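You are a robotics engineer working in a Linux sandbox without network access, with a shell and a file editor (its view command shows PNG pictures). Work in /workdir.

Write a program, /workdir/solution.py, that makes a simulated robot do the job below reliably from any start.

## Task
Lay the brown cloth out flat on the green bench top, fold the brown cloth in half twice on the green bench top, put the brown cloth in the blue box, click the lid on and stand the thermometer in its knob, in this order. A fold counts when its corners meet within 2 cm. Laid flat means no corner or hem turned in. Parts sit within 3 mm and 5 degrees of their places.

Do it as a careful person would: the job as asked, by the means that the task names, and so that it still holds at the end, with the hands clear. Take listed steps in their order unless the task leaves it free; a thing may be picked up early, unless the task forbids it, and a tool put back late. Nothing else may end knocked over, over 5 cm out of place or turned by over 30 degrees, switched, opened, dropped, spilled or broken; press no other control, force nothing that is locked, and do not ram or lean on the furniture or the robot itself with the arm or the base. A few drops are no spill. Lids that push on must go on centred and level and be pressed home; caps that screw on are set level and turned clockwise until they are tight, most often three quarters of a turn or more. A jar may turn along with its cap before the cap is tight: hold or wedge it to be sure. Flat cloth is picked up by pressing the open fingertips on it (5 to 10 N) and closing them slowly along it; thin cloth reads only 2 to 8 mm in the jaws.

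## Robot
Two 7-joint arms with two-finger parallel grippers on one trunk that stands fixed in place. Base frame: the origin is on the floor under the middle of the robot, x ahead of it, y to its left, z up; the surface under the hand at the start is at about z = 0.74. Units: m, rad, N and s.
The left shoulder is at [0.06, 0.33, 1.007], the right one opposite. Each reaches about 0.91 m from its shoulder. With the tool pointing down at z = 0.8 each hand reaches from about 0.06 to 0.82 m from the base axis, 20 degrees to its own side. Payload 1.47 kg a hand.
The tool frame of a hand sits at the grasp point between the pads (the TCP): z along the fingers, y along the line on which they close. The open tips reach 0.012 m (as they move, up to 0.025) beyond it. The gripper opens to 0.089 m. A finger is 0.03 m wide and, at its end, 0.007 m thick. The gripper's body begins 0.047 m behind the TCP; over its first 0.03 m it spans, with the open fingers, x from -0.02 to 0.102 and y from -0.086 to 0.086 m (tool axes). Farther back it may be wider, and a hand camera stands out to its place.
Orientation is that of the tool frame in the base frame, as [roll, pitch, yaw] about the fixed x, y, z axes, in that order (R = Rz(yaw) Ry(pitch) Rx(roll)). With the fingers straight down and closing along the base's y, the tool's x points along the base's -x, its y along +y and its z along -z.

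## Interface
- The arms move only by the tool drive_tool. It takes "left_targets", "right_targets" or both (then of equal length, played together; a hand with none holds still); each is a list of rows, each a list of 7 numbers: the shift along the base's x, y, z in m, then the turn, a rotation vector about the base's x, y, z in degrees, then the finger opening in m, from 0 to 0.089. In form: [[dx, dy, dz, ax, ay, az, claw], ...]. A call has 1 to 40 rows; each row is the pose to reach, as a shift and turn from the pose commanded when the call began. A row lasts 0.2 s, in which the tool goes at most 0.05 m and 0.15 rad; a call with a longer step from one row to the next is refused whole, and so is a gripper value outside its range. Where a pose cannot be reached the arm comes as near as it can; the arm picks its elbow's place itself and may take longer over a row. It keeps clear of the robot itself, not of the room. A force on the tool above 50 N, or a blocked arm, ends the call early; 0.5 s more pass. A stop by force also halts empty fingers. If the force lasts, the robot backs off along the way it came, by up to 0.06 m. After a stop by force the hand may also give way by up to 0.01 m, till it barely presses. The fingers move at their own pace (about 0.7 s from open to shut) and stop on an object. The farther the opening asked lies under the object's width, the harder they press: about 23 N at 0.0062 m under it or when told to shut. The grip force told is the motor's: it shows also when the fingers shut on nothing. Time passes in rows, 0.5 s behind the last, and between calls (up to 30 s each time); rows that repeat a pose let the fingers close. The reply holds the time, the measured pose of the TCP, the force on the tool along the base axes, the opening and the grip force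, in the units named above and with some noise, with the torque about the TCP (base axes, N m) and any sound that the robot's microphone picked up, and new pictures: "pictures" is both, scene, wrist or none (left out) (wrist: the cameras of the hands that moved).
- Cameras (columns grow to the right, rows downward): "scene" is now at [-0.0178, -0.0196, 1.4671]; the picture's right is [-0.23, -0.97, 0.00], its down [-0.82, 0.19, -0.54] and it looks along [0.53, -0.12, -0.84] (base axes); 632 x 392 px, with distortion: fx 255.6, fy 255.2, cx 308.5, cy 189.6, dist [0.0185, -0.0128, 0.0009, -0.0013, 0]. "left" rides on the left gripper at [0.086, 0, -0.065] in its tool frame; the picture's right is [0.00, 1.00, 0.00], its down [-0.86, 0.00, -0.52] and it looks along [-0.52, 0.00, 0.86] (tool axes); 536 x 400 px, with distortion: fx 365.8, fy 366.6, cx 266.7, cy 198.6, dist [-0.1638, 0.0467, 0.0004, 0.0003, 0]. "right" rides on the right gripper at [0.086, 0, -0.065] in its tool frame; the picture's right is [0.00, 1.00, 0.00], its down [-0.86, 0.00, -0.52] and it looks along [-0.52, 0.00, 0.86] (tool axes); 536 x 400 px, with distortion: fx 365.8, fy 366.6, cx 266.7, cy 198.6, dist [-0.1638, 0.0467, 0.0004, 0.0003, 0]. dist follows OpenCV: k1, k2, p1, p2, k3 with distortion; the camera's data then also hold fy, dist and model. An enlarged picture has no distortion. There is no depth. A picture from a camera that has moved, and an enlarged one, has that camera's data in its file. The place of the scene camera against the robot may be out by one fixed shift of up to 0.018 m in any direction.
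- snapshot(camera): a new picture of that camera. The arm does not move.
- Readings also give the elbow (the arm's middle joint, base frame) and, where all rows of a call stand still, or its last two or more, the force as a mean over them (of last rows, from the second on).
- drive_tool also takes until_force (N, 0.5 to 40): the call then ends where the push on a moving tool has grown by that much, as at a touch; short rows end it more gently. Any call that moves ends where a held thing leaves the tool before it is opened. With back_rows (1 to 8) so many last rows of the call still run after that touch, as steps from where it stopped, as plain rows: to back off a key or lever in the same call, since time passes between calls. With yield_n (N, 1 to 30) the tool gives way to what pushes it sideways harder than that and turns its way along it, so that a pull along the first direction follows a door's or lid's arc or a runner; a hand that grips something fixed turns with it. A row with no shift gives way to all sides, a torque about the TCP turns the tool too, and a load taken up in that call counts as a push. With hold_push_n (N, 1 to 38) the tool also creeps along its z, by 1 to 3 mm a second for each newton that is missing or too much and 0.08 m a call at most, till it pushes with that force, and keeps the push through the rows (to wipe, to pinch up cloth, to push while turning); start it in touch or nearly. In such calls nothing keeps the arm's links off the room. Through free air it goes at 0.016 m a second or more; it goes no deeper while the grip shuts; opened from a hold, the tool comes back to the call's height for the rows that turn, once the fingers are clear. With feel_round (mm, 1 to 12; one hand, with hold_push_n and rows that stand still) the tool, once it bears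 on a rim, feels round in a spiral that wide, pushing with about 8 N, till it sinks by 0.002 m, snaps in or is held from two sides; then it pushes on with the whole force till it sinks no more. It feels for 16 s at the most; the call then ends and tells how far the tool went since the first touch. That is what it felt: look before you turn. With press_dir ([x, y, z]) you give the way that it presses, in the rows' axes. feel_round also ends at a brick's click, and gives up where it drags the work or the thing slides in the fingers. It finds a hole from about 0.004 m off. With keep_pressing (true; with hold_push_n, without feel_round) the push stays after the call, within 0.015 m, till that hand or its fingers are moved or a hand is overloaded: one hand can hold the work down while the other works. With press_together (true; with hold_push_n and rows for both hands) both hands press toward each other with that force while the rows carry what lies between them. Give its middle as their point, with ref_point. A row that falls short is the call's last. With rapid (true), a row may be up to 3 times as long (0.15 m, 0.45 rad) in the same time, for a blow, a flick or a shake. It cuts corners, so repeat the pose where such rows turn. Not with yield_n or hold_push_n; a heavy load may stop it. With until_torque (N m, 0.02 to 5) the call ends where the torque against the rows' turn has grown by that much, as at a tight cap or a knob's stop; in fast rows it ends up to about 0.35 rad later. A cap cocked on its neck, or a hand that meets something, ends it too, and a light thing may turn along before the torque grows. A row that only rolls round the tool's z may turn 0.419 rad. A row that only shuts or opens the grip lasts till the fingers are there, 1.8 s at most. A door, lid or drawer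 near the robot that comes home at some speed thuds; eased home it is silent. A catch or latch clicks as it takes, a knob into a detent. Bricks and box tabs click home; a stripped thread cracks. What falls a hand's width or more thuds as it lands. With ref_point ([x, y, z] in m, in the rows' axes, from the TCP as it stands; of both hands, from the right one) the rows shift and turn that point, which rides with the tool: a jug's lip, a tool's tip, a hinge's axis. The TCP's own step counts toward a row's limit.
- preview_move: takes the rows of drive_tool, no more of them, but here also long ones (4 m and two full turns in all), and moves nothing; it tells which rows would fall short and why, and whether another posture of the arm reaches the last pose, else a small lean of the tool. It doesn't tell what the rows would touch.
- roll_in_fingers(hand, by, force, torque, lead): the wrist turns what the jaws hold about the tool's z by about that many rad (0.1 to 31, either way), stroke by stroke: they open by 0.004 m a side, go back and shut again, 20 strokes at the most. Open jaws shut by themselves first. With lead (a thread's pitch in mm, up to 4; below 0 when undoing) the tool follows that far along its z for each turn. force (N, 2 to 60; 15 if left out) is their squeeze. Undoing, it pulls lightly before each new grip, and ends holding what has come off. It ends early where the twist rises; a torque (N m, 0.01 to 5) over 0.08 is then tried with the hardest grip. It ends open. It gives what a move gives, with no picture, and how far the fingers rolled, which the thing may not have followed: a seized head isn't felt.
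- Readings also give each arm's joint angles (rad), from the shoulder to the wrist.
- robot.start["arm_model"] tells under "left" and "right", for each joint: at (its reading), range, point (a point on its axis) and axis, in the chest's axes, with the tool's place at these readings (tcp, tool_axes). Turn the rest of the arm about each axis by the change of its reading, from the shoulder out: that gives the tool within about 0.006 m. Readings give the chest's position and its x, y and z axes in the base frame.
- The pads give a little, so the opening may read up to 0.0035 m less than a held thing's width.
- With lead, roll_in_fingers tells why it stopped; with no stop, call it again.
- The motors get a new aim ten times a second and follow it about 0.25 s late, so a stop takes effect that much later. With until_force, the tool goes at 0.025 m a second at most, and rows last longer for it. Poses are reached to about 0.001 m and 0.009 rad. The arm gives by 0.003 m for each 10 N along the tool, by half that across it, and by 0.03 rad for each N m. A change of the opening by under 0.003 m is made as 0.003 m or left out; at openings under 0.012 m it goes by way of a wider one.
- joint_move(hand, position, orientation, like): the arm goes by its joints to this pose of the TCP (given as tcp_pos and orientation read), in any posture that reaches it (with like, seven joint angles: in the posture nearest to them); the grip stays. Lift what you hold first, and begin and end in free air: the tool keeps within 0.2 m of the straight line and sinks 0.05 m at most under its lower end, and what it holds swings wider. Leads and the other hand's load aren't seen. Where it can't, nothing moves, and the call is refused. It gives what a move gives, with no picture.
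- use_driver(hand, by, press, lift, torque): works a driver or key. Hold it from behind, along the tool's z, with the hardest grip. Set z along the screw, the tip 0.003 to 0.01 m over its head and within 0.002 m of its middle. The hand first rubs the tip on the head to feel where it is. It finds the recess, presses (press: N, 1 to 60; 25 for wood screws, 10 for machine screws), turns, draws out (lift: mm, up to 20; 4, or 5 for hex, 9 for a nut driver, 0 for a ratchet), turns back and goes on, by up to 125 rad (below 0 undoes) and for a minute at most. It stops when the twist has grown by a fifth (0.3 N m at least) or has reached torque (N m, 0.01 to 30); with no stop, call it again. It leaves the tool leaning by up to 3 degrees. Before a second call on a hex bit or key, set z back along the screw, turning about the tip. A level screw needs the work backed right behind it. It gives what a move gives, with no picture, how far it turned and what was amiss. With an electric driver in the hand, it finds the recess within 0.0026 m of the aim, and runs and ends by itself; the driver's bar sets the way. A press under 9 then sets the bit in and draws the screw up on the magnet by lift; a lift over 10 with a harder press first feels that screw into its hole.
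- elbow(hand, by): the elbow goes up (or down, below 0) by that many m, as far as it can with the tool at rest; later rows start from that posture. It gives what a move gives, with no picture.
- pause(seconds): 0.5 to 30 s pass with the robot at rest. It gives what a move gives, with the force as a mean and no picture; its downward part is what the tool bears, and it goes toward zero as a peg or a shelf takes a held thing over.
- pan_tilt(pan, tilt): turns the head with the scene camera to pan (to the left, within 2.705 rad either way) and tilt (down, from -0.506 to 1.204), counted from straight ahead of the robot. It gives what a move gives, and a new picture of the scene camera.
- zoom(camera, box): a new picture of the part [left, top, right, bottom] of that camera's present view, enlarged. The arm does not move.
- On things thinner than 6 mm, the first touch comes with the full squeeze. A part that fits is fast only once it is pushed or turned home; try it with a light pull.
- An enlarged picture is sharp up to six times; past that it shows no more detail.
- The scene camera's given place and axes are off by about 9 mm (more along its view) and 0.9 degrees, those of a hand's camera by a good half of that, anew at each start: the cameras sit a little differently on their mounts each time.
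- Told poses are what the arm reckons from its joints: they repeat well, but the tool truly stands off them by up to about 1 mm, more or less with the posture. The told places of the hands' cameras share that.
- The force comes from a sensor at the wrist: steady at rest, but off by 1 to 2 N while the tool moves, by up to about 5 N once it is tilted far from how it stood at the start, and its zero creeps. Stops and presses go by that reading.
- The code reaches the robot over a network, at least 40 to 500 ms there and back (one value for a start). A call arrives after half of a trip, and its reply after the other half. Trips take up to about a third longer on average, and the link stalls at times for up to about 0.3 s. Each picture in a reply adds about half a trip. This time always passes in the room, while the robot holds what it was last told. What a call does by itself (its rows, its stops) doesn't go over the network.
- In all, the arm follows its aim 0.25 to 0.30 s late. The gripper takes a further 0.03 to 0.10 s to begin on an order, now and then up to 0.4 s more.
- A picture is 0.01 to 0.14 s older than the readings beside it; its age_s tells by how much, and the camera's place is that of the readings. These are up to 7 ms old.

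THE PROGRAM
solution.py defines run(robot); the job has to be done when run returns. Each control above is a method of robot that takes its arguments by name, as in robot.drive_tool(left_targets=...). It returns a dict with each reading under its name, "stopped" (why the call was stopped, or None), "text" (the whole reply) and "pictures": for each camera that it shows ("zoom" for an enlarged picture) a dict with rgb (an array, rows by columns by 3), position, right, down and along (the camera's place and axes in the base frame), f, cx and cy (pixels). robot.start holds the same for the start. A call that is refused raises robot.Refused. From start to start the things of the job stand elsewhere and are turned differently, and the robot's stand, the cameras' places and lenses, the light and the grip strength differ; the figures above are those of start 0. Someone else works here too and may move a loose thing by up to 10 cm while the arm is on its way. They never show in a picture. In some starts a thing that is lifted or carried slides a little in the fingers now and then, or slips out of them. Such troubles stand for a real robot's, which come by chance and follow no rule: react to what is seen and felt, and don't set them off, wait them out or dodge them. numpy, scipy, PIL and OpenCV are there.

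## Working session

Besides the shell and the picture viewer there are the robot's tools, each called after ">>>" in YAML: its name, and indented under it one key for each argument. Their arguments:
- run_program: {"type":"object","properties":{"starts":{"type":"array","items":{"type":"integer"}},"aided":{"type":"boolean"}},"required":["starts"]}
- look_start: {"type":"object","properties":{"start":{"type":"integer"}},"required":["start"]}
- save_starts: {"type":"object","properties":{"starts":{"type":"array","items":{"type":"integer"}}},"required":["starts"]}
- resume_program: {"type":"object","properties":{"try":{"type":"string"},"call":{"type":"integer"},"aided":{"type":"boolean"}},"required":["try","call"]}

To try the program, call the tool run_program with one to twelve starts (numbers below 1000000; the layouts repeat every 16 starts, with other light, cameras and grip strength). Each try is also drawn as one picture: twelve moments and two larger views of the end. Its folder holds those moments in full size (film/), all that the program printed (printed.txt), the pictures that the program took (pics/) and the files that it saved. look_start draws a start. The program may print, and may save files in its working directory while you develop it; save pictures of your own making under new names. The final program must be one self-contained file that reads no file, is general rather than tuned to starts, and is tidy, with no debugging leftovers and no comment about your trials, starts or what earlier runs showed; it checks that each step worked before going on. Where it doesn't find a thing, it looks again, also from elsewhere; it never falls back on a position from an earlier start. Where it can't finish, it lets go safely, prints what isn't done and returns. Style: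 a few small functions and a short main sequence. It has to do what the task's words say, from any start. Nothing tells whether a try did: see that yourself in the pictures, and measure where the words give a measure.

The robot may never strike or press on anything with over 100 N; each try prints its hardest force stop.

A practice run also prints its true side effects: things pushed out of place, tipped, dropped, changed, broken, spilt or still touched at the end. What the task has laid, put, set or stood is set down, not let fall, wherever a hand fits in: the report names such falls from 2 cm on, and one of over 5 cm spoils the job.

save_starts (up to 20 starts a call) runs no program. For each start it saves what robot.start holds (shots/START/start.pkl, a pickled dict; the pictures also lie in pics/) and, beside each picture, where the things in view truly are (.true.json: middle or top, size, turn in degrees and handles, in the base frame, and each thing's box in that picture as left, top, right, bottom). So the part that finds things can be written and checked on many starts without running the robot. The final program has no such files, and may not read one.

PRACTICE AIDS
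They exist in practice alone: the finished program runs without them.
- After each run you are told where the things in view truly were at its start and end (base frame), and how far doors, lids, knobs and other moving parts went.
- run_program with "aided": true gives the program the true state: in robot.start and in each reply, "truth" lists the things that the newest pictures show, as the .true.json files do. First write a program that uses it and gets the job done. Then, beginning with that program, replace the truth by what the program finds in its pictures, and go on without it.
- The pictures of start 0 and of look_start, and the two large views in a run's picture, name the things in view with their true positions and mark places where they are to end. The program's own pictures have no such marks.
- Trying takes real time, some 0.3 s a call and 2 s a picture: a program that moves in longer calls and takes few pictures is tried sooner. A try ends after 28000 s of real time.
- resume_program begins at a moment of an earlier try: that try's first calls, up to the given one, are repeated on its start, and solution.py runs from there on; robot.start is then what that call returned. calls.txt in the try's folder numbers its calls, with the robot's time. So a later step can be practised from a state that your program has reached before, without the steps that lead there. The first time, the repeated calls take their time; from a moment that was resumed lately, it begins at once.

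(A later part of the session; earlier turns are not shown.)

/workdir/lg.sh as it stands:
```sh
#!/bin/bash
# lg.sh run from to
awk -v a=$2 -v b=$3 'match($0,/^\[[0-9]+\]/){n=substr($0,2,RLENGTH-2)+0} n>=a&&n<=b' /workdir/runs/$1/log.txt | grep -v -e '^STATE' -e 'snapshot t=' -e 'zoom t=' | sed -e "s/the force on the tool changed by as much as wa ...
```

```bash
cd /workdir && ls runs | tail -4 && ./lg.sh 021_start0 0 200 230
```

```text
021_start0
021_start1
021_start15
021_start9
[2] reset_posture<survey joint_move t=2.2 | l [0.35,0.4404,1.1002] y90 l[0,0] F[-0.2,0.1,0.0] w0.0889
[3] reset_posture<survey joint_move t=4.5 | r [0.3498,-0.44,1.1003] y-90 l[0,0] F[-0.1,-0.1,0.0] w0.0889
   FIT lid [ 0.5969  0.1419 70.0242] 0.16 ([0.599,0.144,0.76],70.0,0)
   FIT box [ 0.4629 -0.4314 -0.5596] 0.83 ([0.47,-0.425,0.791],-90.0,0)
[9] survey  t=9.7 | l [0.6432,0.1418,1.0] y180 l[0,0] F[0.0,0.0,0.0] w0.0889 | r [0.5099,-0.4313,1.0898] y-180 l[0,0] F[-0.1,0.0,-0.1] w0.0889
[10] survey  t=13.4 | l [0.5968,0.0959,1.0007] y90 l[0,0] F[0.1,0.1,0.2] w0.0889 | r [0.4622,-0.3854,1.0896] y-90 l[0,0] F[-0.1,0.0,0.1] w0.0889
[11] survey  t=17.3 | l [0.5502,0.1421,0.9996] y-0 l[0,0] F[-0.1,0.0,-0.1] w0.0889 | r [0.4168,-0.4309,1.0909] y0 l[0,0] F[-0.1,0.0,0.3] w0.0889
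calibrated [(0.27),(0.3),(0.09),(0.1),(0.09),(0.16),(0.07),(0.18)] [ 0.47   -0.4245 -0.1697  0.5998  0.1446 70.3211]
[12] park<survey  t=21.5 | l [0.3497,0.4393,1.1004] y90 l[0,0] F[0.0,-0.2,0.1] w0.0889 q[0.0,-0.6,-0.3,2.2,-0.1,1.5,-1.8] | r [0.35,-0.4398,1.1002] y-90 l[0,0] F[0.0,-0.1,-0.2] w0.0889 q[0.3,-0.7,-0.5,2.2,-0.3,1.6,-1.6]
   FIT stand [ 0.3284  0.2247 90.0952] 0.41 ([0.33,0.225,0.758],-90.0,0)
   TRUE cloth  [[0.477,-0.031,0.741],[0.545,-0.1,0.742],[0.331,-0.171,0.741],[0.345,0.009,0.742]] 0.33 0.8
   SEEN sides [0.2106 0.1479 0.228  0.1828] blunt [0.011  0.0157 0.0083 0.0134] ragged 0.0230 area 0.356
[18] go<hover<dump_cloth  t=26.7 | r [0.4327,-0.0993,0.8049] y-90 l[0,0] F[0.0,0.0,0.1] w0.0597
[19] dump_cloth  t=29.0 | r [0.4337,-0.0989,0.7672] y-90 l[0,0] F[-0.2,0.2,1.0] w0.06
[20] dump_cloth  t=35.1 | r [0.4341,-0.0987,0.7691] y-90 l[0,0] F[-0.5,-0.3,4.3] w0.0065
[21] dump_cloth  t=41.7 | r [0.1295,-0.621,1.0777] y-90 l[0,0] F[0.0,-0.2,-0.1] w0.0597
[22] park<dump_cloth  t=44.6 | l [0.3503,0.4401,1.0992] y90 l[0,0] F[0.3,0.1,0.0] w0.0889 q[0.0,-0.6,-0.3,2.2,-0.1,1.5,-1.8] | r [0.3495,-0.4407,1.1008] y-90 l[0,0] F[-0.1,-0.1,0.0] w0.0889 q[0.6,-0.8,-0.6,2.1,-0.4,1.7,-1.5]
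real 125.91645312309265
   FIT box [ 0.47   -0.4249 -0.2509] 0.44 ([0.47,-0.425,0.791],-90.0,0)
   FIT lid [  0.6001   0.1452 -19.6995] 0.38 ([0.599,0.144,0.76],70.0,0)
[28] go<take_lid<shift_lid  t=50.1 | l [0.6004,0.1465,0.9214] y120 l[0,0] F[0.0,0.0,-0.5] w0.06
[29] go<look_from<seize  t=52.6 | l [0.5994,0.1436,0.8319] y120 l[0,0] F[0.0,0.2,0.0] w0.06
   KNOB [0.5992 0.1455] 0.50 ([0.599,0.144,0.76],70.0,0)
[30] go<seize<take_lid  t=55.7 | l [0.6003,0.1457,0.7779] y120 l[0,0] F[0.0,0.2,-0.2] w0.06
[31] go<seize<take_lid  t=57.4 | l [0.601,0.1452,0.7782] y120 l[0,0] F[-0.1,0.4,0.4] w0.0319
[32] go<shift_lid<close_box  t=60.7 | l [0.5092,-0.0939,0.7918] y139 l[0,0] F[-0.3,0.1,-2.2] w0.0319
[33] go<set_down<shift_lid  t=61.7 | l [0.5107,-0.0927,0.7902] y139 l[0,0] F[-0.1,0.1,-2.1] w0.0319
[34] set_down<shift_lid<close_box  t=64.2 | l [0.5099,-0.0936,0.7783] y139 l[0,0] F[-0.1,0.0,-1.7] w0.0315 stopped in row 9 (left hand): FORCE
[35] go<set_down<shift_lid  t=65.6 | l [0.5099,-0.0936,0.7784] y139 l[0,0] F[-0.1,0.0,0.0] w0.0597
[36] go<withdraw<shift_lid  t=67.2 | l [0.51,-0.0936,0.8487] y139 l[0,0] F[0.1,0.0,-0.1] w0.0597
[37] park<shift_lid<close_box  t=71.7 | l [0.3504,0.4393,1.0992] y90 l[0,0] F[0.0,0.1,-0.1] w0.0889 q[0.3,-0.6,-0.4,2.2,-0.3,1.6,-1.6]
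   FIT lid [ 0.5098 -0.0935 -0.0779] 0.27 ([0.51,-0.094,0.76],90.0,0)
[40] go<look_from<measure  t=76.7 | r [0.4394,-0.4238,1.0533] y0 l[0,0] F[-0.2,0.5,-0.2] w0.0889
[41] go<look_from<measure  t=82.6 | r [0.5017,-0.4245,1.0533] y-180 l[0,0] F[-0.4,0.1,0.0] w0.0889
   FIT box [ 0.4698 -0.4242 -0.2254] 0.15 ([0.47,-0.425,0.791],-90.0,0)
   FIT box [ 0.4708 -0.4246 -0.1356] 0.28 ([0.47,-0.425,0.791],-90.0,0)
   FIT box [ 0.4703 -0.4243 89.7634] 0.35 ([0.47,-0.425,0.791],-90.0,0)
[42] go<look_from<measure  t=85.7 | r [0.5401,-0.0939,0.9628] y-180 l[0,0] F[-0.1,0.3,0.0] w0.0889
[43] go<look_from<measure  t=91.6 | r [0.4789,-0.093,0.9632] y-0 l[0,0] F[0.0,0.3,-0.1] w0.0889
   FIT lid [ 0.5108 -0.0918 -0.2489] 1.18 ([0.51,-0.094,0.76],90.0,0)
   FIT lid [ 0.5087 -0.0945 -0.2296] 1.10 ([0.51,-0.094,0.76],90.0,0)
   FIT lid [ 0.5106 -0.092  -0.2376] 1.44 ([0.51,-0.094,0.76],90.0,0)
[44] go<take_lid<close_box  t=94.2 | r [0.5108,-0.0925,0.9208] y-60 l[0,0] F[0.0,0.4,-0.1] w0.06
[45] go<look_from<seize  t=96.0 | r [0.5105,-0.0921,0.8325] y-60 l[0,0] F[0.0,0.1,-0.1] w0.06
   KNOB [ 0.5097 -0.0935] 0.52 ([0.51,-0.094,0.76],90.0,0)
[46] go<seize<take_lid  t=99.0 | r [0.5107,-0.0918,0.7779] y-60 l[0,0] F[-0.1,0.3,-0.1] w0.06
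[47] go<seize<take_lid  t=100.1 | r [0.5106,-0.0918,0.7779] y-60 l[0,0] F[0.3,0.3,0.1] w0.0312
[49] go<close_box  t=102.8 | r [0.5007,-0.1648,0.8938] y-60 l[0,0] F[0.1,0.6,-0.4] w0.0 stopped in row 9 (right hand): the held thing left the tool; the commanded pose is now the measured one
FAILED a move was cut short: stopped in row 9 (right hand): the held thing left the tool; the commanded pose is now the measured one
[50]   t=105.7 | l [0.3494,0.4395,1.0993] y90 l[0,0] F[0.0,0.0,-0.2] w0.0695 | r [0.5005,-0.1652,0.894] y-60 l[0,0] F[0.1,0.4,0.0] w0.0699
[51] park  t=109.0 | l [0.3504,0.4407,1.1001] y90 l[0,0] F[0.0,0.1,-0.2] w0.0889 q[0.3,-0.6,-0.5,2.2,-0.3,1.6,-1.6] | r [0.351,-0.4392,1.1001] y-90 l[0,0] F[0.1,0.2,-0.1] w0.0889 q[0.4,-0.7,-0.5,2.2,-0.3,1.6,-1.6]
   FIT box [ 0.47   -0.4249 89.7346] 0.44 ([0.47,-0.425,0.791],-90.0,0)
   FIT lid [ 0.5125 -0.1201 86.1342] 0.26 ([0.512,-0.121,0.76],86.0,0)
[56] go<look_from<measure  t=114.7 | r [0.4384,-0.4259,1.0529] y0 l[0,0] F[-0.2,0.5,-0.2] w0.0889
[57] go<look_from<measure  t=120.6 | r [0.5012,-0.4239,1.0538] y-180 l[0,0] F[-0.2,0.3,-0.2] w0.0889
   FIT box [ 0.47   -0.4241 89.7757] 0.15 ([0.47,-0.425,0.791],-90.0,0)
   FIT box [ 0.4705 -0.4247 -0.1239] 0.13 ([0.47,-0.425,0.791],-90.0,0)
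   FIT box [ 0.4702 -0.4244 -0.2678] 0.31 ([0.47,-0.425,0.791],-90.0,0)
[58] go<look_from<measure  t=123.5 | r [0.5428,-0.12,0.9627] y-180 l[0,0] F[-0.2,0.4,0.0] w0.0889
[59] go<look_from<measure  t=129.4 | r [0.4819,-0.1205,0.9633] y0 l[0,0] F[0.2,0.4,-0.2] w0.0889
   FIT lid [ 0.5135 -0.119  -4.0436] 1.07 ([0.512,-0.121,0.76],86.0,0)
   FIT lid [ 0.5114 -0.1207 85.9887] 0.97 ([0.512,-0.121,0.76],86.0,0)
   FIT lid [ 0.5125 -0.1199 86.5987] 1.24 ([0.512,-0.121,0.76],86.0,0)
[60] go<take_lid<close_box  t=132.0 | r [0.5132,-0.1203,0.9201] y-60 l[0,0] F[0.3,0.1,-0.2] w0.06
[61] go<look_from<seize  t=133.7 | r [0.5118,-0.12,0.8334] y-60 l[0,0] F[0.0,0.2,-0.1] w0.06
   KNOB [ 0.5122 -0.12  ] 0.58 ([0.512,-0.121,0.76],86.0,0)
[62] go<seize<take_lid  t=136.8 | r [0.5123,-0.1199,0.7775] y-60 l[0,0] F[0.1,0.3,0.1] w0.06
[63] go<seize<take_lid  t=138.5 | r [0.5127,-0.1197,0.7786] y-60 l[0,0] F[1.0,0.9,1.2] w0.0308
[65] go<close_box  t=143.6 | r [0.4696,-0.4243,0.893] y-57 l[0,0] F[0.1,0.5,-2.1] w0.0308
   over ([0.47,-0.425,0.874],88.0,0) ([0.47,-0.425,0.791],-90.0,0) seat [ 0.4702 -0.4244  0.872 ]
[66] close_box  t=146.7 | r [0.4709,-0.4246,0.877] y-57 l[0,0] F[0.0,0.1,-2.4] w0.0308 stopped in row 11 (right hand): FORCE
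[67] close_box  t=149.5 | r [0.4703,-0.4252,0.871] y-56 l[0,0] F[-14.5,0.5,27.5] w0.0308 heard: snap
   pressed ([0.47,-0.425,0.854],90.0,0) ([0.47,-0.425,0.791],-90.0,0) [ 0.0001 -0.0008 -0.001 ]
[68] close_box pause t=150.9
[69] close_box  t=152.8 | r [0.4703,-0.4252,0.871] y-56 l[0,0] F[-12.4,0.1,22.7] w0.0308
[70] go<close_box  t=155.0 | r [0.4702,-0.4253,0.871] y-56 l[0,0] F[0.2,0.5,-0.2] w0.0597
[71] go<withdraw<close_box  t=156.5 | r [0.4703,-0.4242,0.9309] y-56 l[0,0] F[0.0,0.5,-0.5] w0.0597
[72] park  t=158.5 | l [0.35,0.4393,1.1001] y90 l[0,0] F[0.0,0.1,-0.1] w0.0889 q[0.3,-0.6,-0.4,2.2,-0.3,1.6,-1.6] | r [0.3499,-0.4405,1.0997] y-90 l[0,0] F[0.1,0.2,-0.5] w0.0889 q[0.1,-0.6,-0.3,2.2,-0.2,1.6,-1.7]
real 248.7806215286255
[74] go<look_from<find_thermometer  t=161.7 | l [0.3233,0.1676,0.8892] y30 l[0,0] F[-0.1,0.3,0.2] w0.0889
[75] go<look_from<find_thermometer  t=166.2 | l [0.3097,0.1657,0.8891] y150 l[0,0] F[0.0,0.3,0.1] w0.0889
   TH [0.3118 0.1593 0.773 ] 0 1 [(0,0.95),(57,3.07),(90,2.75),(180,3.26)] ([0.311,0.16,0.76],68.0,0)
[76] go<take_thermometer<stand_upright  t=168.9 | l [0.3123,0.1593,0.9207] y120 l[0,0] F[0.0,0.1,0.0] w0.0623
[77] go<look_from<seize  t=170.6 | l [0.3116,0.1594,0.8371] y120 l[0,0] F[-0.3,0.0,0.0] w0.0623
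   TH [0.3114 0.16   0.773 ] 0 16 [(0,1.35)] ([0.311,0.16,0.76],68.0,0)
[78] go<seize<take_thermometer  t=173.7 | l [0.3119,0.1593,0.7832] y120 l[0,0] F[-0.1,0.0,0.3] w0.0623
[79] go<seize<take_thermometer  t=174.8 | l [0.3118,0.1593,0.7831] y120 l[0,0] F[-0.1,0.1,-0.1] w0.0391
[80] go<stand_upright<stand_in_knob  t=178.0 | l [0.5101,-0.0633,0.8345] y139 l[1,0] F[-0.1,0.2,-0.3] w0.0388
[81] go<stand_upright<stand_in_knob  t=179.3 | l [0.5096,-0.063,0.8079] y139 l[0,0] F[0.0,0.0,-0.6] w0.0388
[82] go<set_down<stand_upright  t=180.2 | l [0.5107,-0.0643,0.7961] y139 l[0,0] F[0.1,0.5,-0.3] w0.0388
[83] set_down<stand_upright<stand_in_knob  t=182.7 | l [0.5103,-0.0638,0.7835] y139 l[0,0] F[-0.1,0.0,0.1] w0.0388 stopped in row 9 (left hand): FORCE
[84] go<set_down<stand_upright  t=184.2 | l [0.5103,-0.0638,0.7835] y139 l[0,0] F[-0.2,0.0,0.0] w0.0623
[85] go<withdraw<stand_upright  t=185.8 | l [0.5099,-0.0637,0.8537] y139 l[0,0] F[-0.2,0.2,-0.4] w0.0623
([0.509,-0.063,0.76],92.0,0)
[87] park<stand_upright<stand_in_knob  t=189.8 | l [0.3494,0.4405,1.1] y90 l[0,0] F[-0.1,0.4,-0.1] w0.0889 q[0.3,-0.6,-0.4,2.2,-0.3,1.6,-1.6]
[89] go<look_from<find_thermometer  t=193.7 | r [0.5272,-0.0657,0.8891] y-30 l[0,0] F[-0.2,0.1,-0.1] w0.0889
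[90] go<look_from<find_thermometer  t=198.0 | r [0.5137,-0.0655,0.8889] y-150 l[0,0] F[0.2,0.6,-0.1] w0.0889
   TH [ 0.5094 -0.0627  0.773 ] 0 -6 [(0,1.14),(57,2.91),(90,3.01),(180,3.31)] ([0.509,-0.063,0.76],92.0,0)
[91] go<take_thermometer<stand_in_knob  t=200.4 | r [0.5082,-0.0624,0.9205] y-120 l[0,0] F[0.2,0.6,-0.2] w0.0616
[92] go<look_from<seize  t=202.2 | r [0.5097,-0.0629,0.8377] y-120 l[0,0] F[0.0,0.6,0.0] w0.0616
   TH [ 0.5089 -0.0633  0.773 ] 0 0 [(0,1.37)] ([0.509,-0.063,0.76],92.0,0)
[93] go<seize<take_thermometer  t=205.2 | r [0.5094,-0.0626,0.7825] y-120 l[0,0] F[0.1,0.5,0.0] w0.0616
[94] go<seize<take_thermometer  t=206.4 | r [0.5102,-0.0625,0.7839] y-120 l[0,0] F[0.1,0.5,-0.1] w0.0
FAILED the right hand does not hold what it should
[95]   t=208.3 | l [0.3499,0.4401,1.0997] y90 l[0,0] F[-0.1,0.2,-0.1] w0.0699 | r [0.5101,-0.0626,0.7837] y-120 l[0,0] F[-0.1,0.5,0.0] w0.0699
[96] park  t=212.0 | l [0.3499,0.4397,1.0995] y90 l[0,0] F[-0.2,0.2,0.0] w0.0866 q[0.3,-0.6,-0.4,2.2,-0.3,1.6,-1.6] | r [0.3493,-0.441,1.1] y-90 l[0,0] F[0.1,-0.2,0.1] w0.0866 q[0.5,-0.7,-0.6,2.2,-0.4,1.6,-1.5]
[98] go<look_from<find_thermometer  t=215.5 | r [0.4275,-0.1144,0.8891] y-30 l[0,0] F[-0.2,0.6,-0.1] w0.0866
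[99] go<look_from<find_thermometer  t=219.9 | r [0.4126,-0.1157,0.8889] y-150 l[0,0] F[0.3,0.3,-0.4] w0.0866
   TH [ 0.4282 -0.1137  0.747 ] 180 -4 [(57,2.03),(90,2.44),(180,0.97)] ([0.428,-0.115,0.76],153.0,180)
[100] go<take_thermometer<stand_upright  t=222.5 | r [0.4308,-0.1106,0.9201] y-120 l[-6,-10] F[-0.4,0.3,0.0] w0.0616
[101] go<look_from<seize  t=224.3 | r [0.4305,-0.1091,0.8222] y-120 l[-6,-11] F[-0.2,0.6,-0.1] w0.0616
   TH [ 0.428  -0.1136  0.747 ] 180 -13 [(180,1.16)] ([0.428,-0.115,0.76],153.0,180)
[102] go<seize<take_thermometer  t=227.4 | r [0.4305,-0.111,0.7666] y-120 l[-6,-11] F[0.0,0.6,0.1] w0.0616
[103] go<seize<take_thermometer  t=229.1 | r [0.4304,-0.1091,0.7674] y-120 l[-6,-10] F[0.2,0.4,-0.2] w0.0399
[104] go<stand_upright<stand_in_knob  t=231.4 | r [0.5131,-0.0613,0.8448] y-149 l[-10,-6] F[0.1,0.6,-0.3] w0.0395
[105] go<stand_upright<stand_in_knob  t=234.8 | r [0.4938,-0.0742,0.8075] y-150 l[60,35] F[0.5,0.6,-0.3] w0.0395
[106] go<set_down<stand_upright  t=235.9 | r [0.4923,-0.0725,0.7794] y-149 l[60,36] F[0.5,0.7,-0.3] w0.0395 the right forearm leant on something,up to 14 N
[107] set_down<stand_upright<stand_in_knob  t=237.2 | r [0.4935,-0.073,0.7799] y-149 l[60,36] F[0.5,0.6,-0.2] w0.0395 the right forearm leant on something,up to 54 N hardest press of base,trunk or arm so far: 54 N stops so far: 1 
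[108] go<set_down<stand_upright  t=238.5 | r [0.4923,-0.0728,0.7801] y-149 l[60,36] F[0.6,0.7,0.1] w0.0471 hardest press of base,trunk or arm so far: 54 N stops so far: 1
[109] stand_upright<stand_in_knob pause t=239.8 hardest press of base,trunk or arm so far: 54 N stops so far: 1
([0.485,-0.08,0.752],114.0,57)
[111] go<stand_upright<stand_in_knob  t=243.7 | r [0.5144,-0.0611,0.7715] y-149 l[-19,-11] F[0.1,0.7,-0.1] w0.0471 hardest press of base,trunk or arm so far: 54 N stops so far: 1
[112] go<stand_upright<stand_in_knob  t=244.8 | r [0.5133,-0.0612,0.771] y-149 l[-19,-11] F[0.0,0.2,-0.1] w0.0388 hardest press of base,trunk or arm so far: 54 N stops so far: 1
[113] go<stand_upright<stand_in_knob  t=246.2 | r [0.514,-0.0613,0.8055] y-149 l[-19,-11] F[0.1,0.6,-0.6] w0.0388 hardest press of base,trunk or arm so far: 54 N stops so far: 1
[114] go<stand_upright<stand_in_knob  t=249.8 | r [0.5001,-0.0701,0.8035] y-149 l[59,35] F[0.3,0.6,-0.5] w0.0388 hardest press of base,trunk or arm so far: 54 N stops so far: 1
[115] go<set_down<stand_upright  t=250.8 | r [0.5016,-0.0682,0.7919] y-149 l[59,35] F[0.5,-1.1,6.5] w0.0388 hardest press of base,trunk or arm so far: 54 N stops so far: 1
[116] set_down<stand_upright<stand_in_knob  t=251.9 | r [0.5018,-0.0679,0.7921] y-149 l[59,35] F[1.2,0.9,1.0] w0.0388 hardest press of base,trunk or arm so far: 54 N stops so far: 1 stopped in row 2 (right hand): FORCE
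[117] go<set_down<stand_upright  t=253.3 | r [0.5012,-0.0681,0.7915] y-150 l[58,34] F[0.5,0.6,-0.1] w0.0616 hardest press of base,trunk or arm so far: 54 N stops so far: 1
[118] go<withdraw<stand_upright  t=254.8 | r [0.501,-0.0687,0.8616] y-150 l[58,34] F[0.5,0.5,-0.2] w0.0616 hardest press of base,trunk or arm so far: 54 N stops so far: 1
([0.521,-0.058,0.752],111.0,57)
[120] park<stand_upright<stand_in_knob  t=259.8 | r [0.3499,-0.4395,1.1003] y-90 l[0,0] F[0.5,0.6,-0.3] w0.0889 q[-1.4,-0.1,1.0,1.7,-3.1,-1.5,1.1] hardest press of base,trunk or arm so far: 54 N stops so far: 1
[121] reset_posture<park<stand_upright joint_move t=265.9 | r [0.35,-0.4403,1.1002] y-90 l[0,0] F[0.6,0.8,-0.2] w0.0889 q[0.6,-0.7,-0.6,2.1,-0.4,1.6,-1.5] hardest press of base,trunk or arm so far: 54 N stops so far: 1
[123] go<look_from<find_thermometer  t=269.7 | r [0.5127,-0.0674,0.8885] y-30 l[0,0] F[0.2,0.5,-0.6] w0.0889 hardest press of base,trunk or arm so far: 54 N stops so far: 1
[124] go<look_from<find_thermometer  t=274.0 | r [0.4989,-0.0678,0.8898] y-150 l[0,0] F[0.1,0.3,0.0] w0.0889 hardest press of base,trunk or arm so far: 54 N stops so far: 1
   TH [ 0.5109 -0.0629  0.7606] 57 30 [(0,3.0),(57,1.26),(90,2.03),(180,2.62)] ([0.521,-0.058,0.752],111.0,57)
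[125] go<take_thermometer<stand_upright  t=280.5 | r [0.5112,-0.0635,0.9196] y30 l[0,0] F[0.5,0.3,-0.3] w0.0612 hardest press of base,trunk or arm so far: 54 N stops so far: 1
[126] go<look_from<seize  t=282.5 | r [0.5105,-0.0627,0.9091] y-11 l[0,0] F[0.0,0.7,-0.4] w0.0612 right hand SHORT: row 6 (row 6: joint 7 at its end (1 is at the shoulder); short by 0.002 m and 0.14 rad) hardest press of base,trun
[127] go<look_from<seize  t=283.6 | r [0.5107,-0.0629,0.9094] y-10 l[0,0] F[0.1,0.3,-0.2] w0.0612 right hand SHORT: row 1 (row 1: joint 7 at its end (1 is at the shoulder); short by 0.002 m and 0.14 rad) hardest press of base,trun
FAILED the right hand fell short of its aim
[128]   t=285.2 | l [0.3499,0.44,1.0994] y90 l[0,0] F[-0.1,0.3,0.0] w0.0699 | r [0.5107,-0.0629,0.9095] y-10 l[0,0] F[0.2,0.4,0.0] w0.0703 hardest press of base,trunk or arm so far: 54 N stops so far: 1
[129] park  t=286.9 | l [0.3499,0.44,1.0994] y90 l[0,0] F[0.0,0.3,-0.2] w0.073 q[0.3,-0.6,-0.4,2.2,-0.3,1.6,-1.6] | r [0.5086,-0.0674,0.9312] y-11 l[0,0] F[0.3,0.5,-0.3] w0.0703 q[1.5,1.7,-2.1,1.8,1.5,2.1,3.1] right hand SHORT: ro
[130] reset_posture<park joint_move t=292.9 | r [0.3498,-0.4405,1.0999] y-90 l[0,0] F[0.2,0.2,-0.4] w0.0703 q[0.6,-0.7,-0.6,2.2,-0.4,1.6,-1.5] hardest press of base,trunk or arm so far: 54 N stops so far: 1
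real 380.4107279777527
```

```bash
cd /workdir && sed -i 's/| cut -c1/| sed -e "s\/hardest press of base.*\/\/" | cut -c1/' lg.sh && for s in 1 15 9; do echo "=== $s"; ./lg.sh 021_start$s 23 200 250 | grep -v -e 'go<look_from' -e 'park' -e 'withdraw' -e 'go<take'; done
```

```text
=== 1
real 115.1090612411499
   FIT box [ 0.5207 -0.2776 -0.0493] 0.53 ([0.52,-0.275,0.791],-90.0,0)
   FIT lid [ 0.7061  0.4132 32.4903] 0.33 ([0.706,0.415,0.76],-58.0,0)
   KNOB [0.706  0.4141] 0.49 ([0.706,0.415,0.76],-58.0,0)
[31] go<seize<take_lid  t=57.5 | l [0.706,0.4133,0.7783] y120 l[0,0] F[0.3,-0.1,0.2] w0.0597
[32] go<seize<take_lid  t=59.1 | l [0.7069,0.4135,0.7784] y120 l[0,0] F[-1.1,-0.7,3.1] w0.0307
[33] go<shift_lid<close_box  t=63.8 | l [0.5096,0.0537,0.8353] y87 l[0,0] F[0.3,0.0,-1.9] w0.0304
[34] go<set_down<shift_lid  t=65.1 | l [0.5097,0.053,0.7898] y88 l[0,0] F[0.0,-0.2,-2.2] w0.0304
[35] set_down<shift_lid<close_box  t=67.0 | l [0.5101,0.0535,0.7813] y88 l[0,0] F[0.0,-0.3,-1.8] w0.0304 stopped in row 6 (left hand): FORCE
[36] go<set_down<shift_lid  t=68.5 | l [0.5103,0.0535,0.7813] y88 l[0,0] F[0.0,-0.3,0.4] w0.06
   FIT lid [ 0.5104  0.0531 87.9373] 0.43 ([0.51,0.055,0.76],-92.0,0)
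   FIT box [ 0.52   -0.2767 -0.0244] 0.25 ([0.52,-0.275,0.791],-90.0,0)
   FIT box [ 0.5213 -0.2769 90.009 ] 0.14 ([0.52,-0.275,0.791],-90.0,0)
   FIT box [ 0.5205 -0.2768 -0.032 ] 0.33 ([0.52,-0.275,0.791],-90.0,0)
   FIT lid [ 0.5128  0.0537 87.8459] 0.82 ([0.51,0.055,0.76],-92.0,0)
   FIT lid [ 0.5114  0.0544 87.8442] 0.92 ([0.51,0.055,0.76],-92.0,0)
   FIT lid [ 0.5118  0.0538 87.8906] 1.01 ([0.51,0.055,0.76],-92.0,0)
   KNOB [0.5126 0.0535] 0.27 ([0.51,0.055,0.76],-92.0,0)
[47] go<seize<take_lid  t=99.8 | r [0.512,0.0532,0.7784] y-60 l[0,0] F[0.0,0.1,0.6] w0.0597
[48] go<seize<take_lid  t=101.4 | r [0.5122,0.0547,0.7786] y-60 l[0,0] F[-0.1,-0.7,3.5] w0.0307
[50] go<close_box  t=106.5 | r [0.5204,-0.2771,0.8935] y-58 l[0,0] F[-0.2,0.2,-1.5] w0.0304
   over ([0.52,-0.276,0.875],-94.0,0) ([0.52,-0.275,0.791],-90.0,0) seat [ 0.5205 -0.2768  0.872 ]
[51] close_box  t=109.2 | r [0.5204,-0.2773,0.8807] y-58 l[0,0] F[0.1,0.1,-1.4] w0.0304 stopped in row 9 (right hand): FORCE
[52] close_box  t=111.9 | r [0.5235,-0.2768,0.8796] y-58 l[0,0] F[-8.6,-1.9,27.3] w0.0304
   pressed ([0.523,-0.276,0.862],-94.0,0) ([0.52,-0.275,0.791],-90.0,0) [ 0.003  -0.      0.0076]
[53] close_box pause t=113.2
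[54] close_box  t=115.1 | r [0.5237,-0.2767,0.8797] y-58 l[0,0] F[-3.2,-1.2,20.5] w0.0304
[55] go<close_box  t=117.4 | r [0.5233,-0.2768,0.8797] y-58 l[0,0] F[-0.2,0.1,0.5] w0.06
real 200.01405024528503
   TH [0.4342 0.2807 0.747 ] 180 1 [(57,1.98),(90,2.48),(180,0.64)] ([0.434,0.282,0.76],-84.0,180)
   TH [0.4347 0.2809 0.747 ] 180 3 [(180,0.41)] ([0.434,0.282,0.76],-84.0,180)
[63] go<seize<take_thermometer  t=136.5 | l [0.4359,0.2765,0.7674] y120 l[-6,10] F[0.6,-0.5,0.3] w0.0615
[64] go<seize<take_thermometer  t=138.1 | l [0.4361,0.2767,0.7677] y120 l[-6,10] F[0.4,-0.3,0.3] w0.0397
[65] go<stand_upright<stand_in_knob  t=141.0 | l [0.514,0.0826,0.845] y151 l[-11,6] F[0.6,-0.3,-0.1] w0.0391
[66] go<stand_upright<stand_in_knob  t=144.7 | l [0.4929,0.0923,0.8078] y152 l[62,-34] F[0.2,-0.3,-0.7] w0.0391
[67] go<set_down<stand_upright  t=145.9 | l [0.4926,0.0938,0.7777] y151 l[62,-33] F[0.4,-0.3,-0.4] w0.0391
[68] set_down<stand_upright<stand_in_knob  t=148.0 | l [0.4941,0.0931,0.7685] y151 l[62,-33] F[0.4,-0.7,0.4] w0.0391 the left forearm leant on something,up to 5 N stopped in row 7 (left hand): FORCE
[69] go<set_down<stand_upright  t=149.3 | l [0.4933,0.0931,0.7685] y152 l[62,-33] F[0.3,-0.5,0.0] w0.0473
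[70] stand_upright<stand_in_knob pause t=150.6
([0.498,0.092,0.759],-118.0,90)
[72] go<stand_upright<stand_in_knob  t=154.5 | l [0.5138,0.0819,0.7708] y151 l[-20,10] F[0.2,-0.9,-0.1] w0.0473
[73] go<stand_upright<stand_in_knob  t=156.1 | l [0.514,0.0811,0.7716] y152 l[-19,10] F[0.3,-0.4,0.0] w0.0383
[74] go<stand_upright<stand_in_knob  t=157.2 | l [0.5133,0.0814,0.8067] y151 l[-19,11] F[0.4,-0.4,-0.3] w0.0383
[75] go<stand_upright<stand_in_knob  t=160.5 | l [0.5007,0.0893,0.8028] y151 l[59,-33] F[0.2,-0.5,-0.4] w0.0383
[76] go<set_down<stand_upright  t=161.4 | l [0.4999,0.0894,0.7884] y152 l[60,-33] F[0.6,-0.6,-0.7] w0.0383
[77] set_down<stand_upright<stand_in_knob  t=163.6 | l [0.501,0.0888,0.7793] y152 l[60,-33] F[0.2,-0.4,0.2] w0.0383 stopped in row 8 (left hand): FORCE
[78] go<set_down<stand_upright  t=165.1 | l [0.501,0.0888,0.7793] y152 l[60,-33] F[0.3,-0.6,0.0] w0.0623
([0.511,0.083,0.76],167.0,0)
   TH [0.5124 0.0812 0.773 ] 0 0 [(0,1.12),(57,3.04),(90,2.78),(180,3.24)] ([0.511,0.083,0.76],167.0,0)
   TH [0.5123 0.0807 0.773 ] 0 13 [(0,1.27)] ([0.511,0.083,0.76],167.0,0)
[88] go<seize<take_thermometer  t=195.4 | r [0.5122,0.0814,0.7828] y-120 l[0,0] F[-0.1,0.2,0.5] w0.0623
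[89] go<seize<take_thermometer  t=196.5 | r [0.5123,0.0812,0.7829] y-120 l[0,0] F[0.0,0.4,0.7] w0.0383
[91] go<stand_in_knob  t=198.8 | r [0.5124,0.0807,0.9356] y-120 l[0,0] F[0.0,0.2,-0.4] w0.0383
   KNOB [ 0.523  -0.2801] 2.05 ([0.523,-0.276,0.862],-94.0,0)
[93] go<stand_in_knob  t=204.0 | r [0.5238,-0.28,0.9248] y-120 l[0,0] F[0.0,0.1,-0.1] w0.0383
   over ([0.524,-0.279,0.897],165.0,0) ([0.531,-0.262,0.862],-94.0,0)
[94] stand_in_knob  t=207.4 | r [0.5237,-0.2804,0.9038] y-120 l[0,0] F[-0.3,0.1,1.0] w0.0383 stopped in row 13 (right hand): FORCE
   sunk [-0.0007  0.0003  0.0132]
[95] stand_in_knob  t=209.7 | r [0.5242,-0.2802,0.9037] y-120 l[0,0] F[-3.8,-1.0,12.5] w0.0383
   sunk [-0.0012  0.0001  0.0133]
[96] go<stand_in_knob  t=211.4 | r [0.5241,-0.2802,0.9038] y-120 l[0,0] F[0.1,0.2,0.6] w0.0623
([0.523,-0.28,0.875],165.0,4) ([0.53,-0.263,0.862],-94.0,3)
real 305.2154848575592
=== 15
   FIT box [ 0.5192 -0.3755 89.7878] 0.59 ([0.52,-0.375,0.791],-90.0,0)
   FIT lid [  0.673    0.2475 -24.5892] 0.47 ([0.672,0.248,0.76],156.0,0)
   KNOB [0.6719 0.2487] 0.57 ([0.672,0.248,0.76],156.0,0)
[30] go<seize<take_lid  t=58.9 | l [0.6732,0.2476,0.7781] y120 l[0,0] F[0.0,0.0,-0.1] w0.0596
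[31] go<seize<take_lid  t=60.1 | l [0.6731,0.2476,0.778] y120 l[0,0] F[-0.3,0.1,0.9] w0.0304
[32] go<shift_lid<close_box  t=64.1 | l [0.5101,-0.0447,0.7921] y144 l[0,0] F[0.0,-0.2,-2.2] w0.0304
[33] go<set_down<shift_lid  t=65.1 | l [0.51,-0.0433,0.7902] y144 l[0,0] F[0.0,0.0,-2.3] w0.0304
[34] set_down<shift_lid<close_box  t=67.7 | l [0.5101,-0.0445,0.778] y144 l[0,0] F[0.0,-0.1,-2.3] w0.0304 stopped in row 9 (left hand): FORCE
[35] go<set_down<shift_lid  t=69.2 | l [0.5102,-0.0445,0.7781] y144 l[0,0] F[-0.2,-0.2,-0.1] w0.0601
   FIT lid [ 0.5096 -0.0444 -0.1438] 0.34 ([0.511,-0.045,0.76],180.0,0)
   FIT box [ 0.5185 -0.3752 -0.196 ] 0.24 ([0.52,-0.375,0.791],-90.0,0)
   FIT box [ 0.5198 -0.3751 -0.1295] 0.20 ([0.52,-0.375,0.791],-90.0,0)
   FIT box [ 0.519  -0.3751 -0.1436] 0.33 ([0.52,-0.375,0.791],-90.0,0)
   FIT lid [ 0.5114 -0.0454 89.5891] 0.86 ([0.511,-0.045,0.76],180.0,0)
   FIT lid [ 0.5084 -0.0436 89.5683] 0.87 ([0.511,-0.045,0.76],180.0,0)
   FIT lid [ 0.5113 -0.0437 -0.3111] 1.22 ([0.511,-0.045,0.76],180.0,0)
   KNOB [ 0.5095 -0.0433] 0.36 ([0.511,-0.045,0.76],180.0,0)
[46] go<seize<take_lid  t=102.5 | r [0.5116,-0.0437,0.7781] y-60 l[0,0] F[-0.5,0.3,0.3] w0.0596
[47] go<seize<take_lid  t=104.2 | r [0.5107,-0.0434,0.7777] y-60 l[0,0] F[-0.3,-0.4,1.9] w0.0317
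[49] go<close_box  t=109.6 | r [0.5191,-0.3749,0.894] y-60 l[0,0] F[0.0,0.0,-2.1] w0.0317
   over ([0.519,-0.376,0.876],-180.0,0) ([0.52,-0.375,0.791],-90.0,0) seat [ 0.519  -0.3751  0.872 ]
[50] close_box  t=113.3 | r [0.5193,-0.3746,0.8738] y-60 l[0,0] F[-0.1,0.8,-1.5] w0.0317 stopped in row 13 (right hand): FORCE
[51] close_box  t=116.1 | r [0.5197,-0.3747,0.871] y-60 l[0,0] F[-14.0,3.5,27.6] w0.0317 heard: snap
   pressed ([0.52,-0.375,0.854],-180.0,0) ([0.52,-0.375,0.791],-90.0,0) [ 0.0007  0.0004 -0.001 ]
[52] close_box pause t=117.7
[53] close_box  t=119.7 | r [0.5198,-0.3747,0.871] y-60 l[0,0] F[-12.4,3.3,22.6] w0.0317
[54] go<close_box  t=122.1 | r [0.5197,-0.3747,0.871] y-60 l[0,0] F[-0.6,-0.1,0.2] w0.0605
real 210.7593595981598
   TH [0.3325 0.3457 0.7606] 57 276 [(0,3.2),(57,1.09),(90,2.01),(180,2.64)] ([0.334,0.334,0.752],69.0,57)
   TH [0.3328 0.3451 0.7606] 57 273 [(57,1.26)] ([0.334,0.334,0.752],69.0,57)
[62] go<seize<take_thermometer  t=143.7 | l [0.3329,0.3455,0.7704] y276 l[0,0] F[0.1,0.1,-0.1] w0.0636
[63] go<seize<take_thermometer  t=145.4 | l [0.3329,0.3459,0.7706] y276 l[0,0] F[0.1,-0.3,0.1] w0.0385
[64] go<stand_upright<stand_in_knob  t=150.2 | l [0.51,-0.0147,0.8356] y143 l[0,0] F[0.3,-0.2,0.0] w0.0385
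[65] go<stand_upright<stand_in_knob  t=152.9 | l [0.5028,-0.0085,0.8034] y143 l[45,-35] F[0.1,0.5,-1.9] w0.0385
[66] go<set_down<stand_upright  t=153.9 | l [0.504,-0.0099,0.7896] y143 l[45,-35] F[-0.1,0.1,-2.0] w0.0385
[67] set_down<stand_upright<stand_in_knob  t=156.3 | l [0.5035,-0.009,0.7799] y143 l[45,-35] F[-0.2,0.0,-0.9] w0.0385 stopped in row 8 (left hand): FORCE
[68] go<set_down<stand_upright  t=157.7 | l [0.5036,-0.009,0.7798] y143 l[45,-35] F[0.1,0.0,-1.5] w0.0625
([0.511,-0.014,0.76],-53.0,0)
   TH [ 0.51   -0.0137  0.773 ] 0 4 [(0,1.27),(57,2.84),(90,2.88),(180,3.15)] ([0.511,-0.014,0.76],-53.0,0)
   TH [ 0.5108 -0.0135  0.773 ] 0 2 [(0,1.02)] ([0.511,-0.014,0.76],-53.0,0)
[77] go<seize<take_thermometer  t=180.8 | r [0.51,-0.0131,0.7829] y-120 l[0,0] F[-0.2,0.2,0.3] w0.0625
[78] go<seize<take_thermometer  t=182.6 | r [0.5103,-0.0142,0.783] y-120 l[0,0] F[-0.1,-0.2,0.3] w0.0
FAILED the right hand does not hold what it should
[79]   t=185.3 | l [0.3497,0.4394,1.1004] y90 l[0,0] F[0.3,0.0,0.1] w0.07 | r [0.5104,-0.0142,0.783] y-120 l[0,0] F[0.1,-0.3,0.4] w0.07
   TH [0.4729 0.0744 0.747 ] 180 0 [(57,1.9),(90,2.47),(180,0.49)] ([0.473,0.074,0.76],95.0,180)
   TH [0.4725 0.0744 0.747 ] 180 -5 [(180,0.38)] ([0.473,0.074,0.76],95.0,180)
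[86] go<seize<take_thermometer  t=205.9 | l [0.4749,0.0706,0.7672] y120 l[-6,10] F[0.0,0.2,0.5] w0.062
[87] go<seize<take_thermometer  t=207.6 | l [0.4749,0.0704,0.7673] y120 l[-6,10] F[0.3,0.2,0.3] w0.0396
[88] go<stand_upright<stand_in_knob  t=210.0 | l [0.5142,-0.0174,0.8453] y143 l[-9,7] F[0.1,-0.2,0.0] w0.0396
[89] go<stand_upright<stand_in_knob  t=214.7 | l [0.4943,-0.0018,0.806] y143 l[55,-43] F[-0.3,0.7,-2.1] w0.0396
[90] go<set_down<stand_upright  t=216.6 | l [0.4943,-0.0026,0.7794] y143 l[56,-42] F[-0.1,0.5,-2.0] w0.0396
[91] set_down<stand_upright<stand_in_knob  t=218.9 | l [0.494,-0.0049,0.7724] y142 l[55,-43] F[-0.1,0.3,-1.7] w0.0396 the left forearm leant on something,up to 57 N 
[92] go<set_down<stand_upright  t=220.3 | l [0.4943,-0.0046,0.7727] y142 l[55,-43] F[-0.1,0.4,-1.5] w0.0464 the left forearm leant on something,up to 19 N 
[93] stand_upright<stand_in_knob pause t=221.7 the left forearm leant on something,up to 19 N 
([0.497,-0.006,0.759],52.0,90)
[95] go<stand_upright<stand_in_knob  t=225.9 | l [0.5127,-0.0155,0.7694] y142 l[-18,13] F[0.0,0.6,0.4] w0.0464 the left forearm leant on something,up to 19 N 
[96] go<stand_upright<stand_in_knob  t=227.6 | l [0.514,-0.0177,0.7712] y143 l[-18,13] F[0.1,0.2,0.8] w0.0385 
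[97] go<stand_upright<stand_in_knob  t=228.9 | l [0.5138,-0.0176,0.8072] y143 l[-18,13] F[0.0,0.2,0.2] w0.0385 
[98] go<stand_upright<stand_in_knob  t=232.3 | l [0.5015,-0.0073,0.8025] y143 l[54,-41] F[-0.1,0.4,-1.5] w0.0385 
[99] go<set_down<stand_upright  t=233.3 | l [0.5011,-0.0077,0.789] y143 l[54,-41] F[-0.1,0.2,-2.0] w0.0385 
[100] set_down<stand_upright<stand_in_knob  t=235.5 | l [0.5013,-0.0076,0.7796] y143 l[54,-41] F[-0.2,0.3,-1.1] w0.0385 
[101] go<set_down<stand_upright  t=237.1 | l [0.5014,-0.0076,0.7796] y143 l[54,-41] F[-0.1,0.4,-1.3] w0.0625 
([0.51,-0.014,0.76],-23.0,0)
   TH [ 0.5093 -0.0142  0.773 ] 0 0 [(0,1.14),(57,2.81),(90,2.78),(180,3.19)] ([0.51,-0.014,0.76],-23.0,0)
   TH [ 0.5103 -0.0141  0.773 ] 0 0 [(0,1.04)] ([0.51,-0.014,0.76],-23.0,0)
[111] go<seize<take_thermometer  t=267.4 | r [0.5098,-0.0145,0.7833] y-120 l[0,0] F[-0.2,-0.2,0.1] w0.062 
[112] go<seize<take_thermometer  t=269.2 | r [0.5092,-0.0139,0.7834] y-120 l[0,0] F[-0.1,-0.2,-0.1] w0.0392 
[114] go<stand_in_knob  t=272.6 | r [0.5087,-0.0142,0.9365] y-120 l[0,0] F[-0.1,-0.2,-0.9] w0.0392 
   KNOB [ 0.5201 -0.3743] 1.30 ([0.52,-0.375,0.854],-180.0,0)
[116] go<stand_in_knob  t=278.2 | r [0.5209,-0.3741,0.9245] y-120 l[0,0] F[-0.3,-0.2,-0.4] w0.0392 
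   over ([0.521,-0.374,0.901],-22.0,0) ([0.52,-0.375,0.854],-180.0,0)
[117] stand_in_knob  t=283.1 | r [0.5201,-0.3748,0.8917] y-120 l[0,0] F[-0.4,-1.2,0.5] w0.0392 
   sunk [-0.      0.0005  0.0253]
[118] stand_in_knob  t=285.4 | r [0.5204,-0.3748,0.8916] y-120 l[0,0] F[-7.8,-2.3,13.7] w0.0392 
   sunk [-0.0003  0.0005  0.0254]
[119] go<stand_in_knob  t=287.7 | r [0.5202,-0.3748,0.8917] y-120 l[0,0] F[0.3,-0.1,0.2] w0.062 
([0.52,-0.375,0.868],-22.0,0) ([0.52,-0.375,0.854],-180.0,0)
real 398.0775897502899
=== 9
real 115.52696704864502
   FIT box [ 0.4689 -0.2779  0.0892] 0.45 ([0.47,-0.275,0.791],-90.0,0)
   FIT lid [  0.6236   0.2878 -15.7986] 0.31 ([0.626,0.288,0.76],164.0,0)
   KNOB [0.5623 0.2966] 1.59 ([0.556,0.298,0.76],164.0,0)
FAILED the thing has moved
[31]   t=54.0 | l [0.6234,0.2867,0.8332] y120 l[0,0] F[0.0,0.1,0.2] w0.0703 | r [0.3496,-0.4402,1.1004] y-90 l[0,0] F[0.2,0.1,-0.2] w0.0699
   FIT box [ 0.4689 -0.2779  0.0546] 0.44 ([0.47,-0.275,0.791],-90.0,0)
   FIT lid [  0.5394   0.2992 -15.7871] 0.37 ([0.542,0.3,0.76],164.0,0)
   KNOB [0.5399 0.301 ] 0.43 ([0.542,0.3,0.76],164.0,0)
[40] go<seize<take_lid  t=66.4 | l [0.5394,0.2994,0.7781] y120 l[0,0] F[-0.1,0.2,-0.1] w0.0601
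[41] go<seize<take_lid  t=67.6 | l [0.5398,0.2988,0.7785] y120 l[0,0] F[-1.2,-0.1,2.4] w0.0315
[42] go<shift_lid<close_box  t=70.7 | l [0.5091,0.0529,0.7912] y136 l[0,0] F[0.0,0.0,-1.7] w0.0315
[43] go<set_down<shift_lid  t=71.6 | l [0.5106,0.0531,0.79] y136 l[0,0] F[-0.2,0.1,-2.2] w0.0315
[44] set_down<shift_lid<close_box  t=74.2 | l [0.5103,0.0528,0.7787] y136 l[0,0] F[-0.2,0.3,-2.2] w0.0313 stopped in row 9 (left hand): FORCE
[45] go<set_down<shift_lid  t=75.8 | l [0.5104,0.0528,0.7787] y136 l[0,0] F[-0.1,0.4,0.1] w0.0601
   FIT lid [ 0.5091  0.0508 89.8188] 0.17 ([0.511,0.053,0.76],180.0,0)
   FIT box [ 0.4688 -0.2778  0.0599] 0.16 ([0.47,-0.275,0.791],-90.0,0)
   FIT box [ 0.4692 -0.2775  0.1327] 0.25 ([0.47,-0.275,0.791],-90.0,0)
   FIT box [ 0.469  -0.2777  0.1328] 0.26 ([0.47,-0.275,0.791],-90.0,0)
   FIT lid [ 0.5117  0.0495 -0.4566] 1.05 ([0.511,0.053,0.76],180.0,0)
   FIT lid [ 0.5088  0.0515 89.68  ] 1.10 ([0.511,0.053,0.76],180.0,0)
   FIT lid [ 0.5113  0.0493 89.6684] 1.44 ([0.511,0.053,0.76],180.0,0)
   KNOB [0.5096 0.0508] 0.44 ([0.511,0.053,0.76],180.0,0)
[56] go<seize<take_lid  t=108.5 | r [0.5107,0.0494,0.7782] y-60 l[0,0] F[0.0,0.0,0.2] w0.0605
[57] go<seize<take_lid  t=110.4 | r [0.5118,0.049,0.7786] y-60 l[0,0] F[-1.1,0.3,3.2] w0.0315
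[59] go<close_box  t=115.7 | r [0.4685,-0.2774,0.8932] y-59 l[0,0] F[0.1,0.2,-2.2] w0.0315
   over ([0.467,-0.275,0.875],-180.0,0) ([0.47,-0.275,0.791],-90.0,0) seat [ 0.469  -0.2777  0.872 ]
[60] close_box  t=119.2 | r [0.4703,-0.2779,0.8745] y-60 l[0,0] F[2.8,0.5,-2.2] w0.0315 stopped in row 13 (right hand): FORCE
[61] close_box  t=122.0 | r [0.4711,-0.2775,0.8708] y-60 l[0,0] F[-8.2,-1.9,27.1] w0.0315 heard: snap
   pressed ([0.47,-0.275,0.854],-180.0,0) ([0.47,-0.275,0.791],-90.0,0) [ 0.0021  0.0002 -0.0012]
[62] close_box pause t=123.5
[63] close_box  t=125.5 | r [0.4711,-0.2775,0.8708] y-60 l[0,0] F[-5.3,-1.4,21.7] w0.0315
[64] go<close_box  t=128.0 | r [0.4711,-0.2776,0.8708] y-60 l[0,0] F[0.1,-0.1,-0.2] w0.0605
real 208.95165824890137
   TH [0.3609 0.386  0.781 ] 0 -5 [(0,2.63),(0,1.24),(57,3.27),(57,3.1),(90,3.04),(90,2.74),(180,3.16),(180,3.11)] ([0.362,0.386,0.768],-112.0,0)
   TH [0.3612 0.3873 0.781 ] 0 0 [(0,1.98),(0,1.24)] ([0.362,0.386,0.768],-112.0,0)
[72] go<seize<take_thermometer  t=149.4 | l [0.3606,0.3864,0.7908] y80 l[0,0] F[0.0,0.0,0.3] w0.0615
[73] go<seize<take_thermometer  t=151.1 | l [0.3612,0.3859,0.791] y80 l[0,0] F[0.2,0.1,0.2] w0.0389
[74] go<stand_upright<stand_in_knob  t=154.7 | l [0.5103,0.0828,0.835] y151 l[0,0] F[0.4,0.4,-0.4] w0.0389
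[75] go<stand_upright<stand_in_knob  t=155.8 | l [0.5095,0.083,0.8083] y151 l[0,0] F[0.0,0.5,-0.4] w0.0389
[76] go<set_down<stand_upright  t=156.9 | l [0.51,0.083,0.7947] y151 l[0,0] F[0.3,0.1,-0.5] w0.0389
[77] set_down<stand_upright<stand_in_knob  t=159.3 | l [0.5107,0.0836,0.7832] y151 l[0,0] F[0.7,0.4,0.4] w0.0389 stopped in row 8 (left hand): FORCE
[78] go<set_down<stand_upright  t=160.7 | l [0.5106,0.0837,0.7832] y151 l[0,0] F[0.4,0.3,0.1] w0.0624
([0.51,0.084,0.76],-42.0,0)
   TH [0.509  0.0821 0.773 ] 0 -4 [(0,1.14),(57,2.89),(90,2.77),(180,3.31)] ([0.51,0.084,0.76],-42.0,0)
   TH [0.509  0.0832 0.773 ] 0 6 [(0,0.99)] ([0.51,0.084,0.76],-42.0,0)
[88] go<seize<take_thermometer  t=184.9 | r [0.5093,0.0822,0.7826] y-120 l[0,0] F[-0.3,0.1,0.1] w0.0624
[89] go<seize<take_thermometer  t=186.7 | r [0.5085,0.0823,0.7837] y-120 l[0,0] F[-0.1,0.2,0.1] w0.0389
[91] go<stand_in_knob  t=189.2 | r [0.5091,0.0815,0.9371] y-120 l[0,0] F[-0.3,-0.2,-0.6] w0.0389
   KNOB [ 0.4681 -0.2763] 1.17 ([0.47,-0.275,0.854],-180.0,0)
[93] go<stand_in_knob  t=194.7 | r [0.4684,-0.2758,0.925] y-120 l[0,0] F[-0.4,-0.5,-0.5] w0.0389
   over ([0.469,-0.274,0.901],-42.0,0) ([0.47,-0.275,0.854],-180.0,0)
[94] stand_in_knob  t=197.3 | r [0.4688,-0.2763,0.914] y-120 l[0,0] F[-0.3,-0.5,-0.6] w0.0389 stopped in row 8 (right hand): FORCE
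   sunk [-0.0007 -0.      0.003 ]
[95] stand_in_knob  t=215.9 | r [0.4679,-0.2766,0.8915] y-118 l[0,1] F[-0.2,-4.0,7.8] w0.0389 the right tool went since the first touch: [-0.0011,-0.0003,-0.0004]
[96] stand_in_knob  t=218.3 | r [0.4681,-0.2762,0.8915] y-118 l[0,1] F[-1.2,-3.2,11.5] w0.0389
   sunk [-0.     -0.0001  0.0255]
[97] go<stand_in_knob  t=220.6 | r [0.4678,-0.2761,0.8915] y-118 l[0,1] F[-0.1,-0.5,-0.1] w0.0624
([0.469,-0.274,0.868],-42.0,0) ([0.469,-0.275,0.854],-180.0,0)
real 320.9264130592346
```

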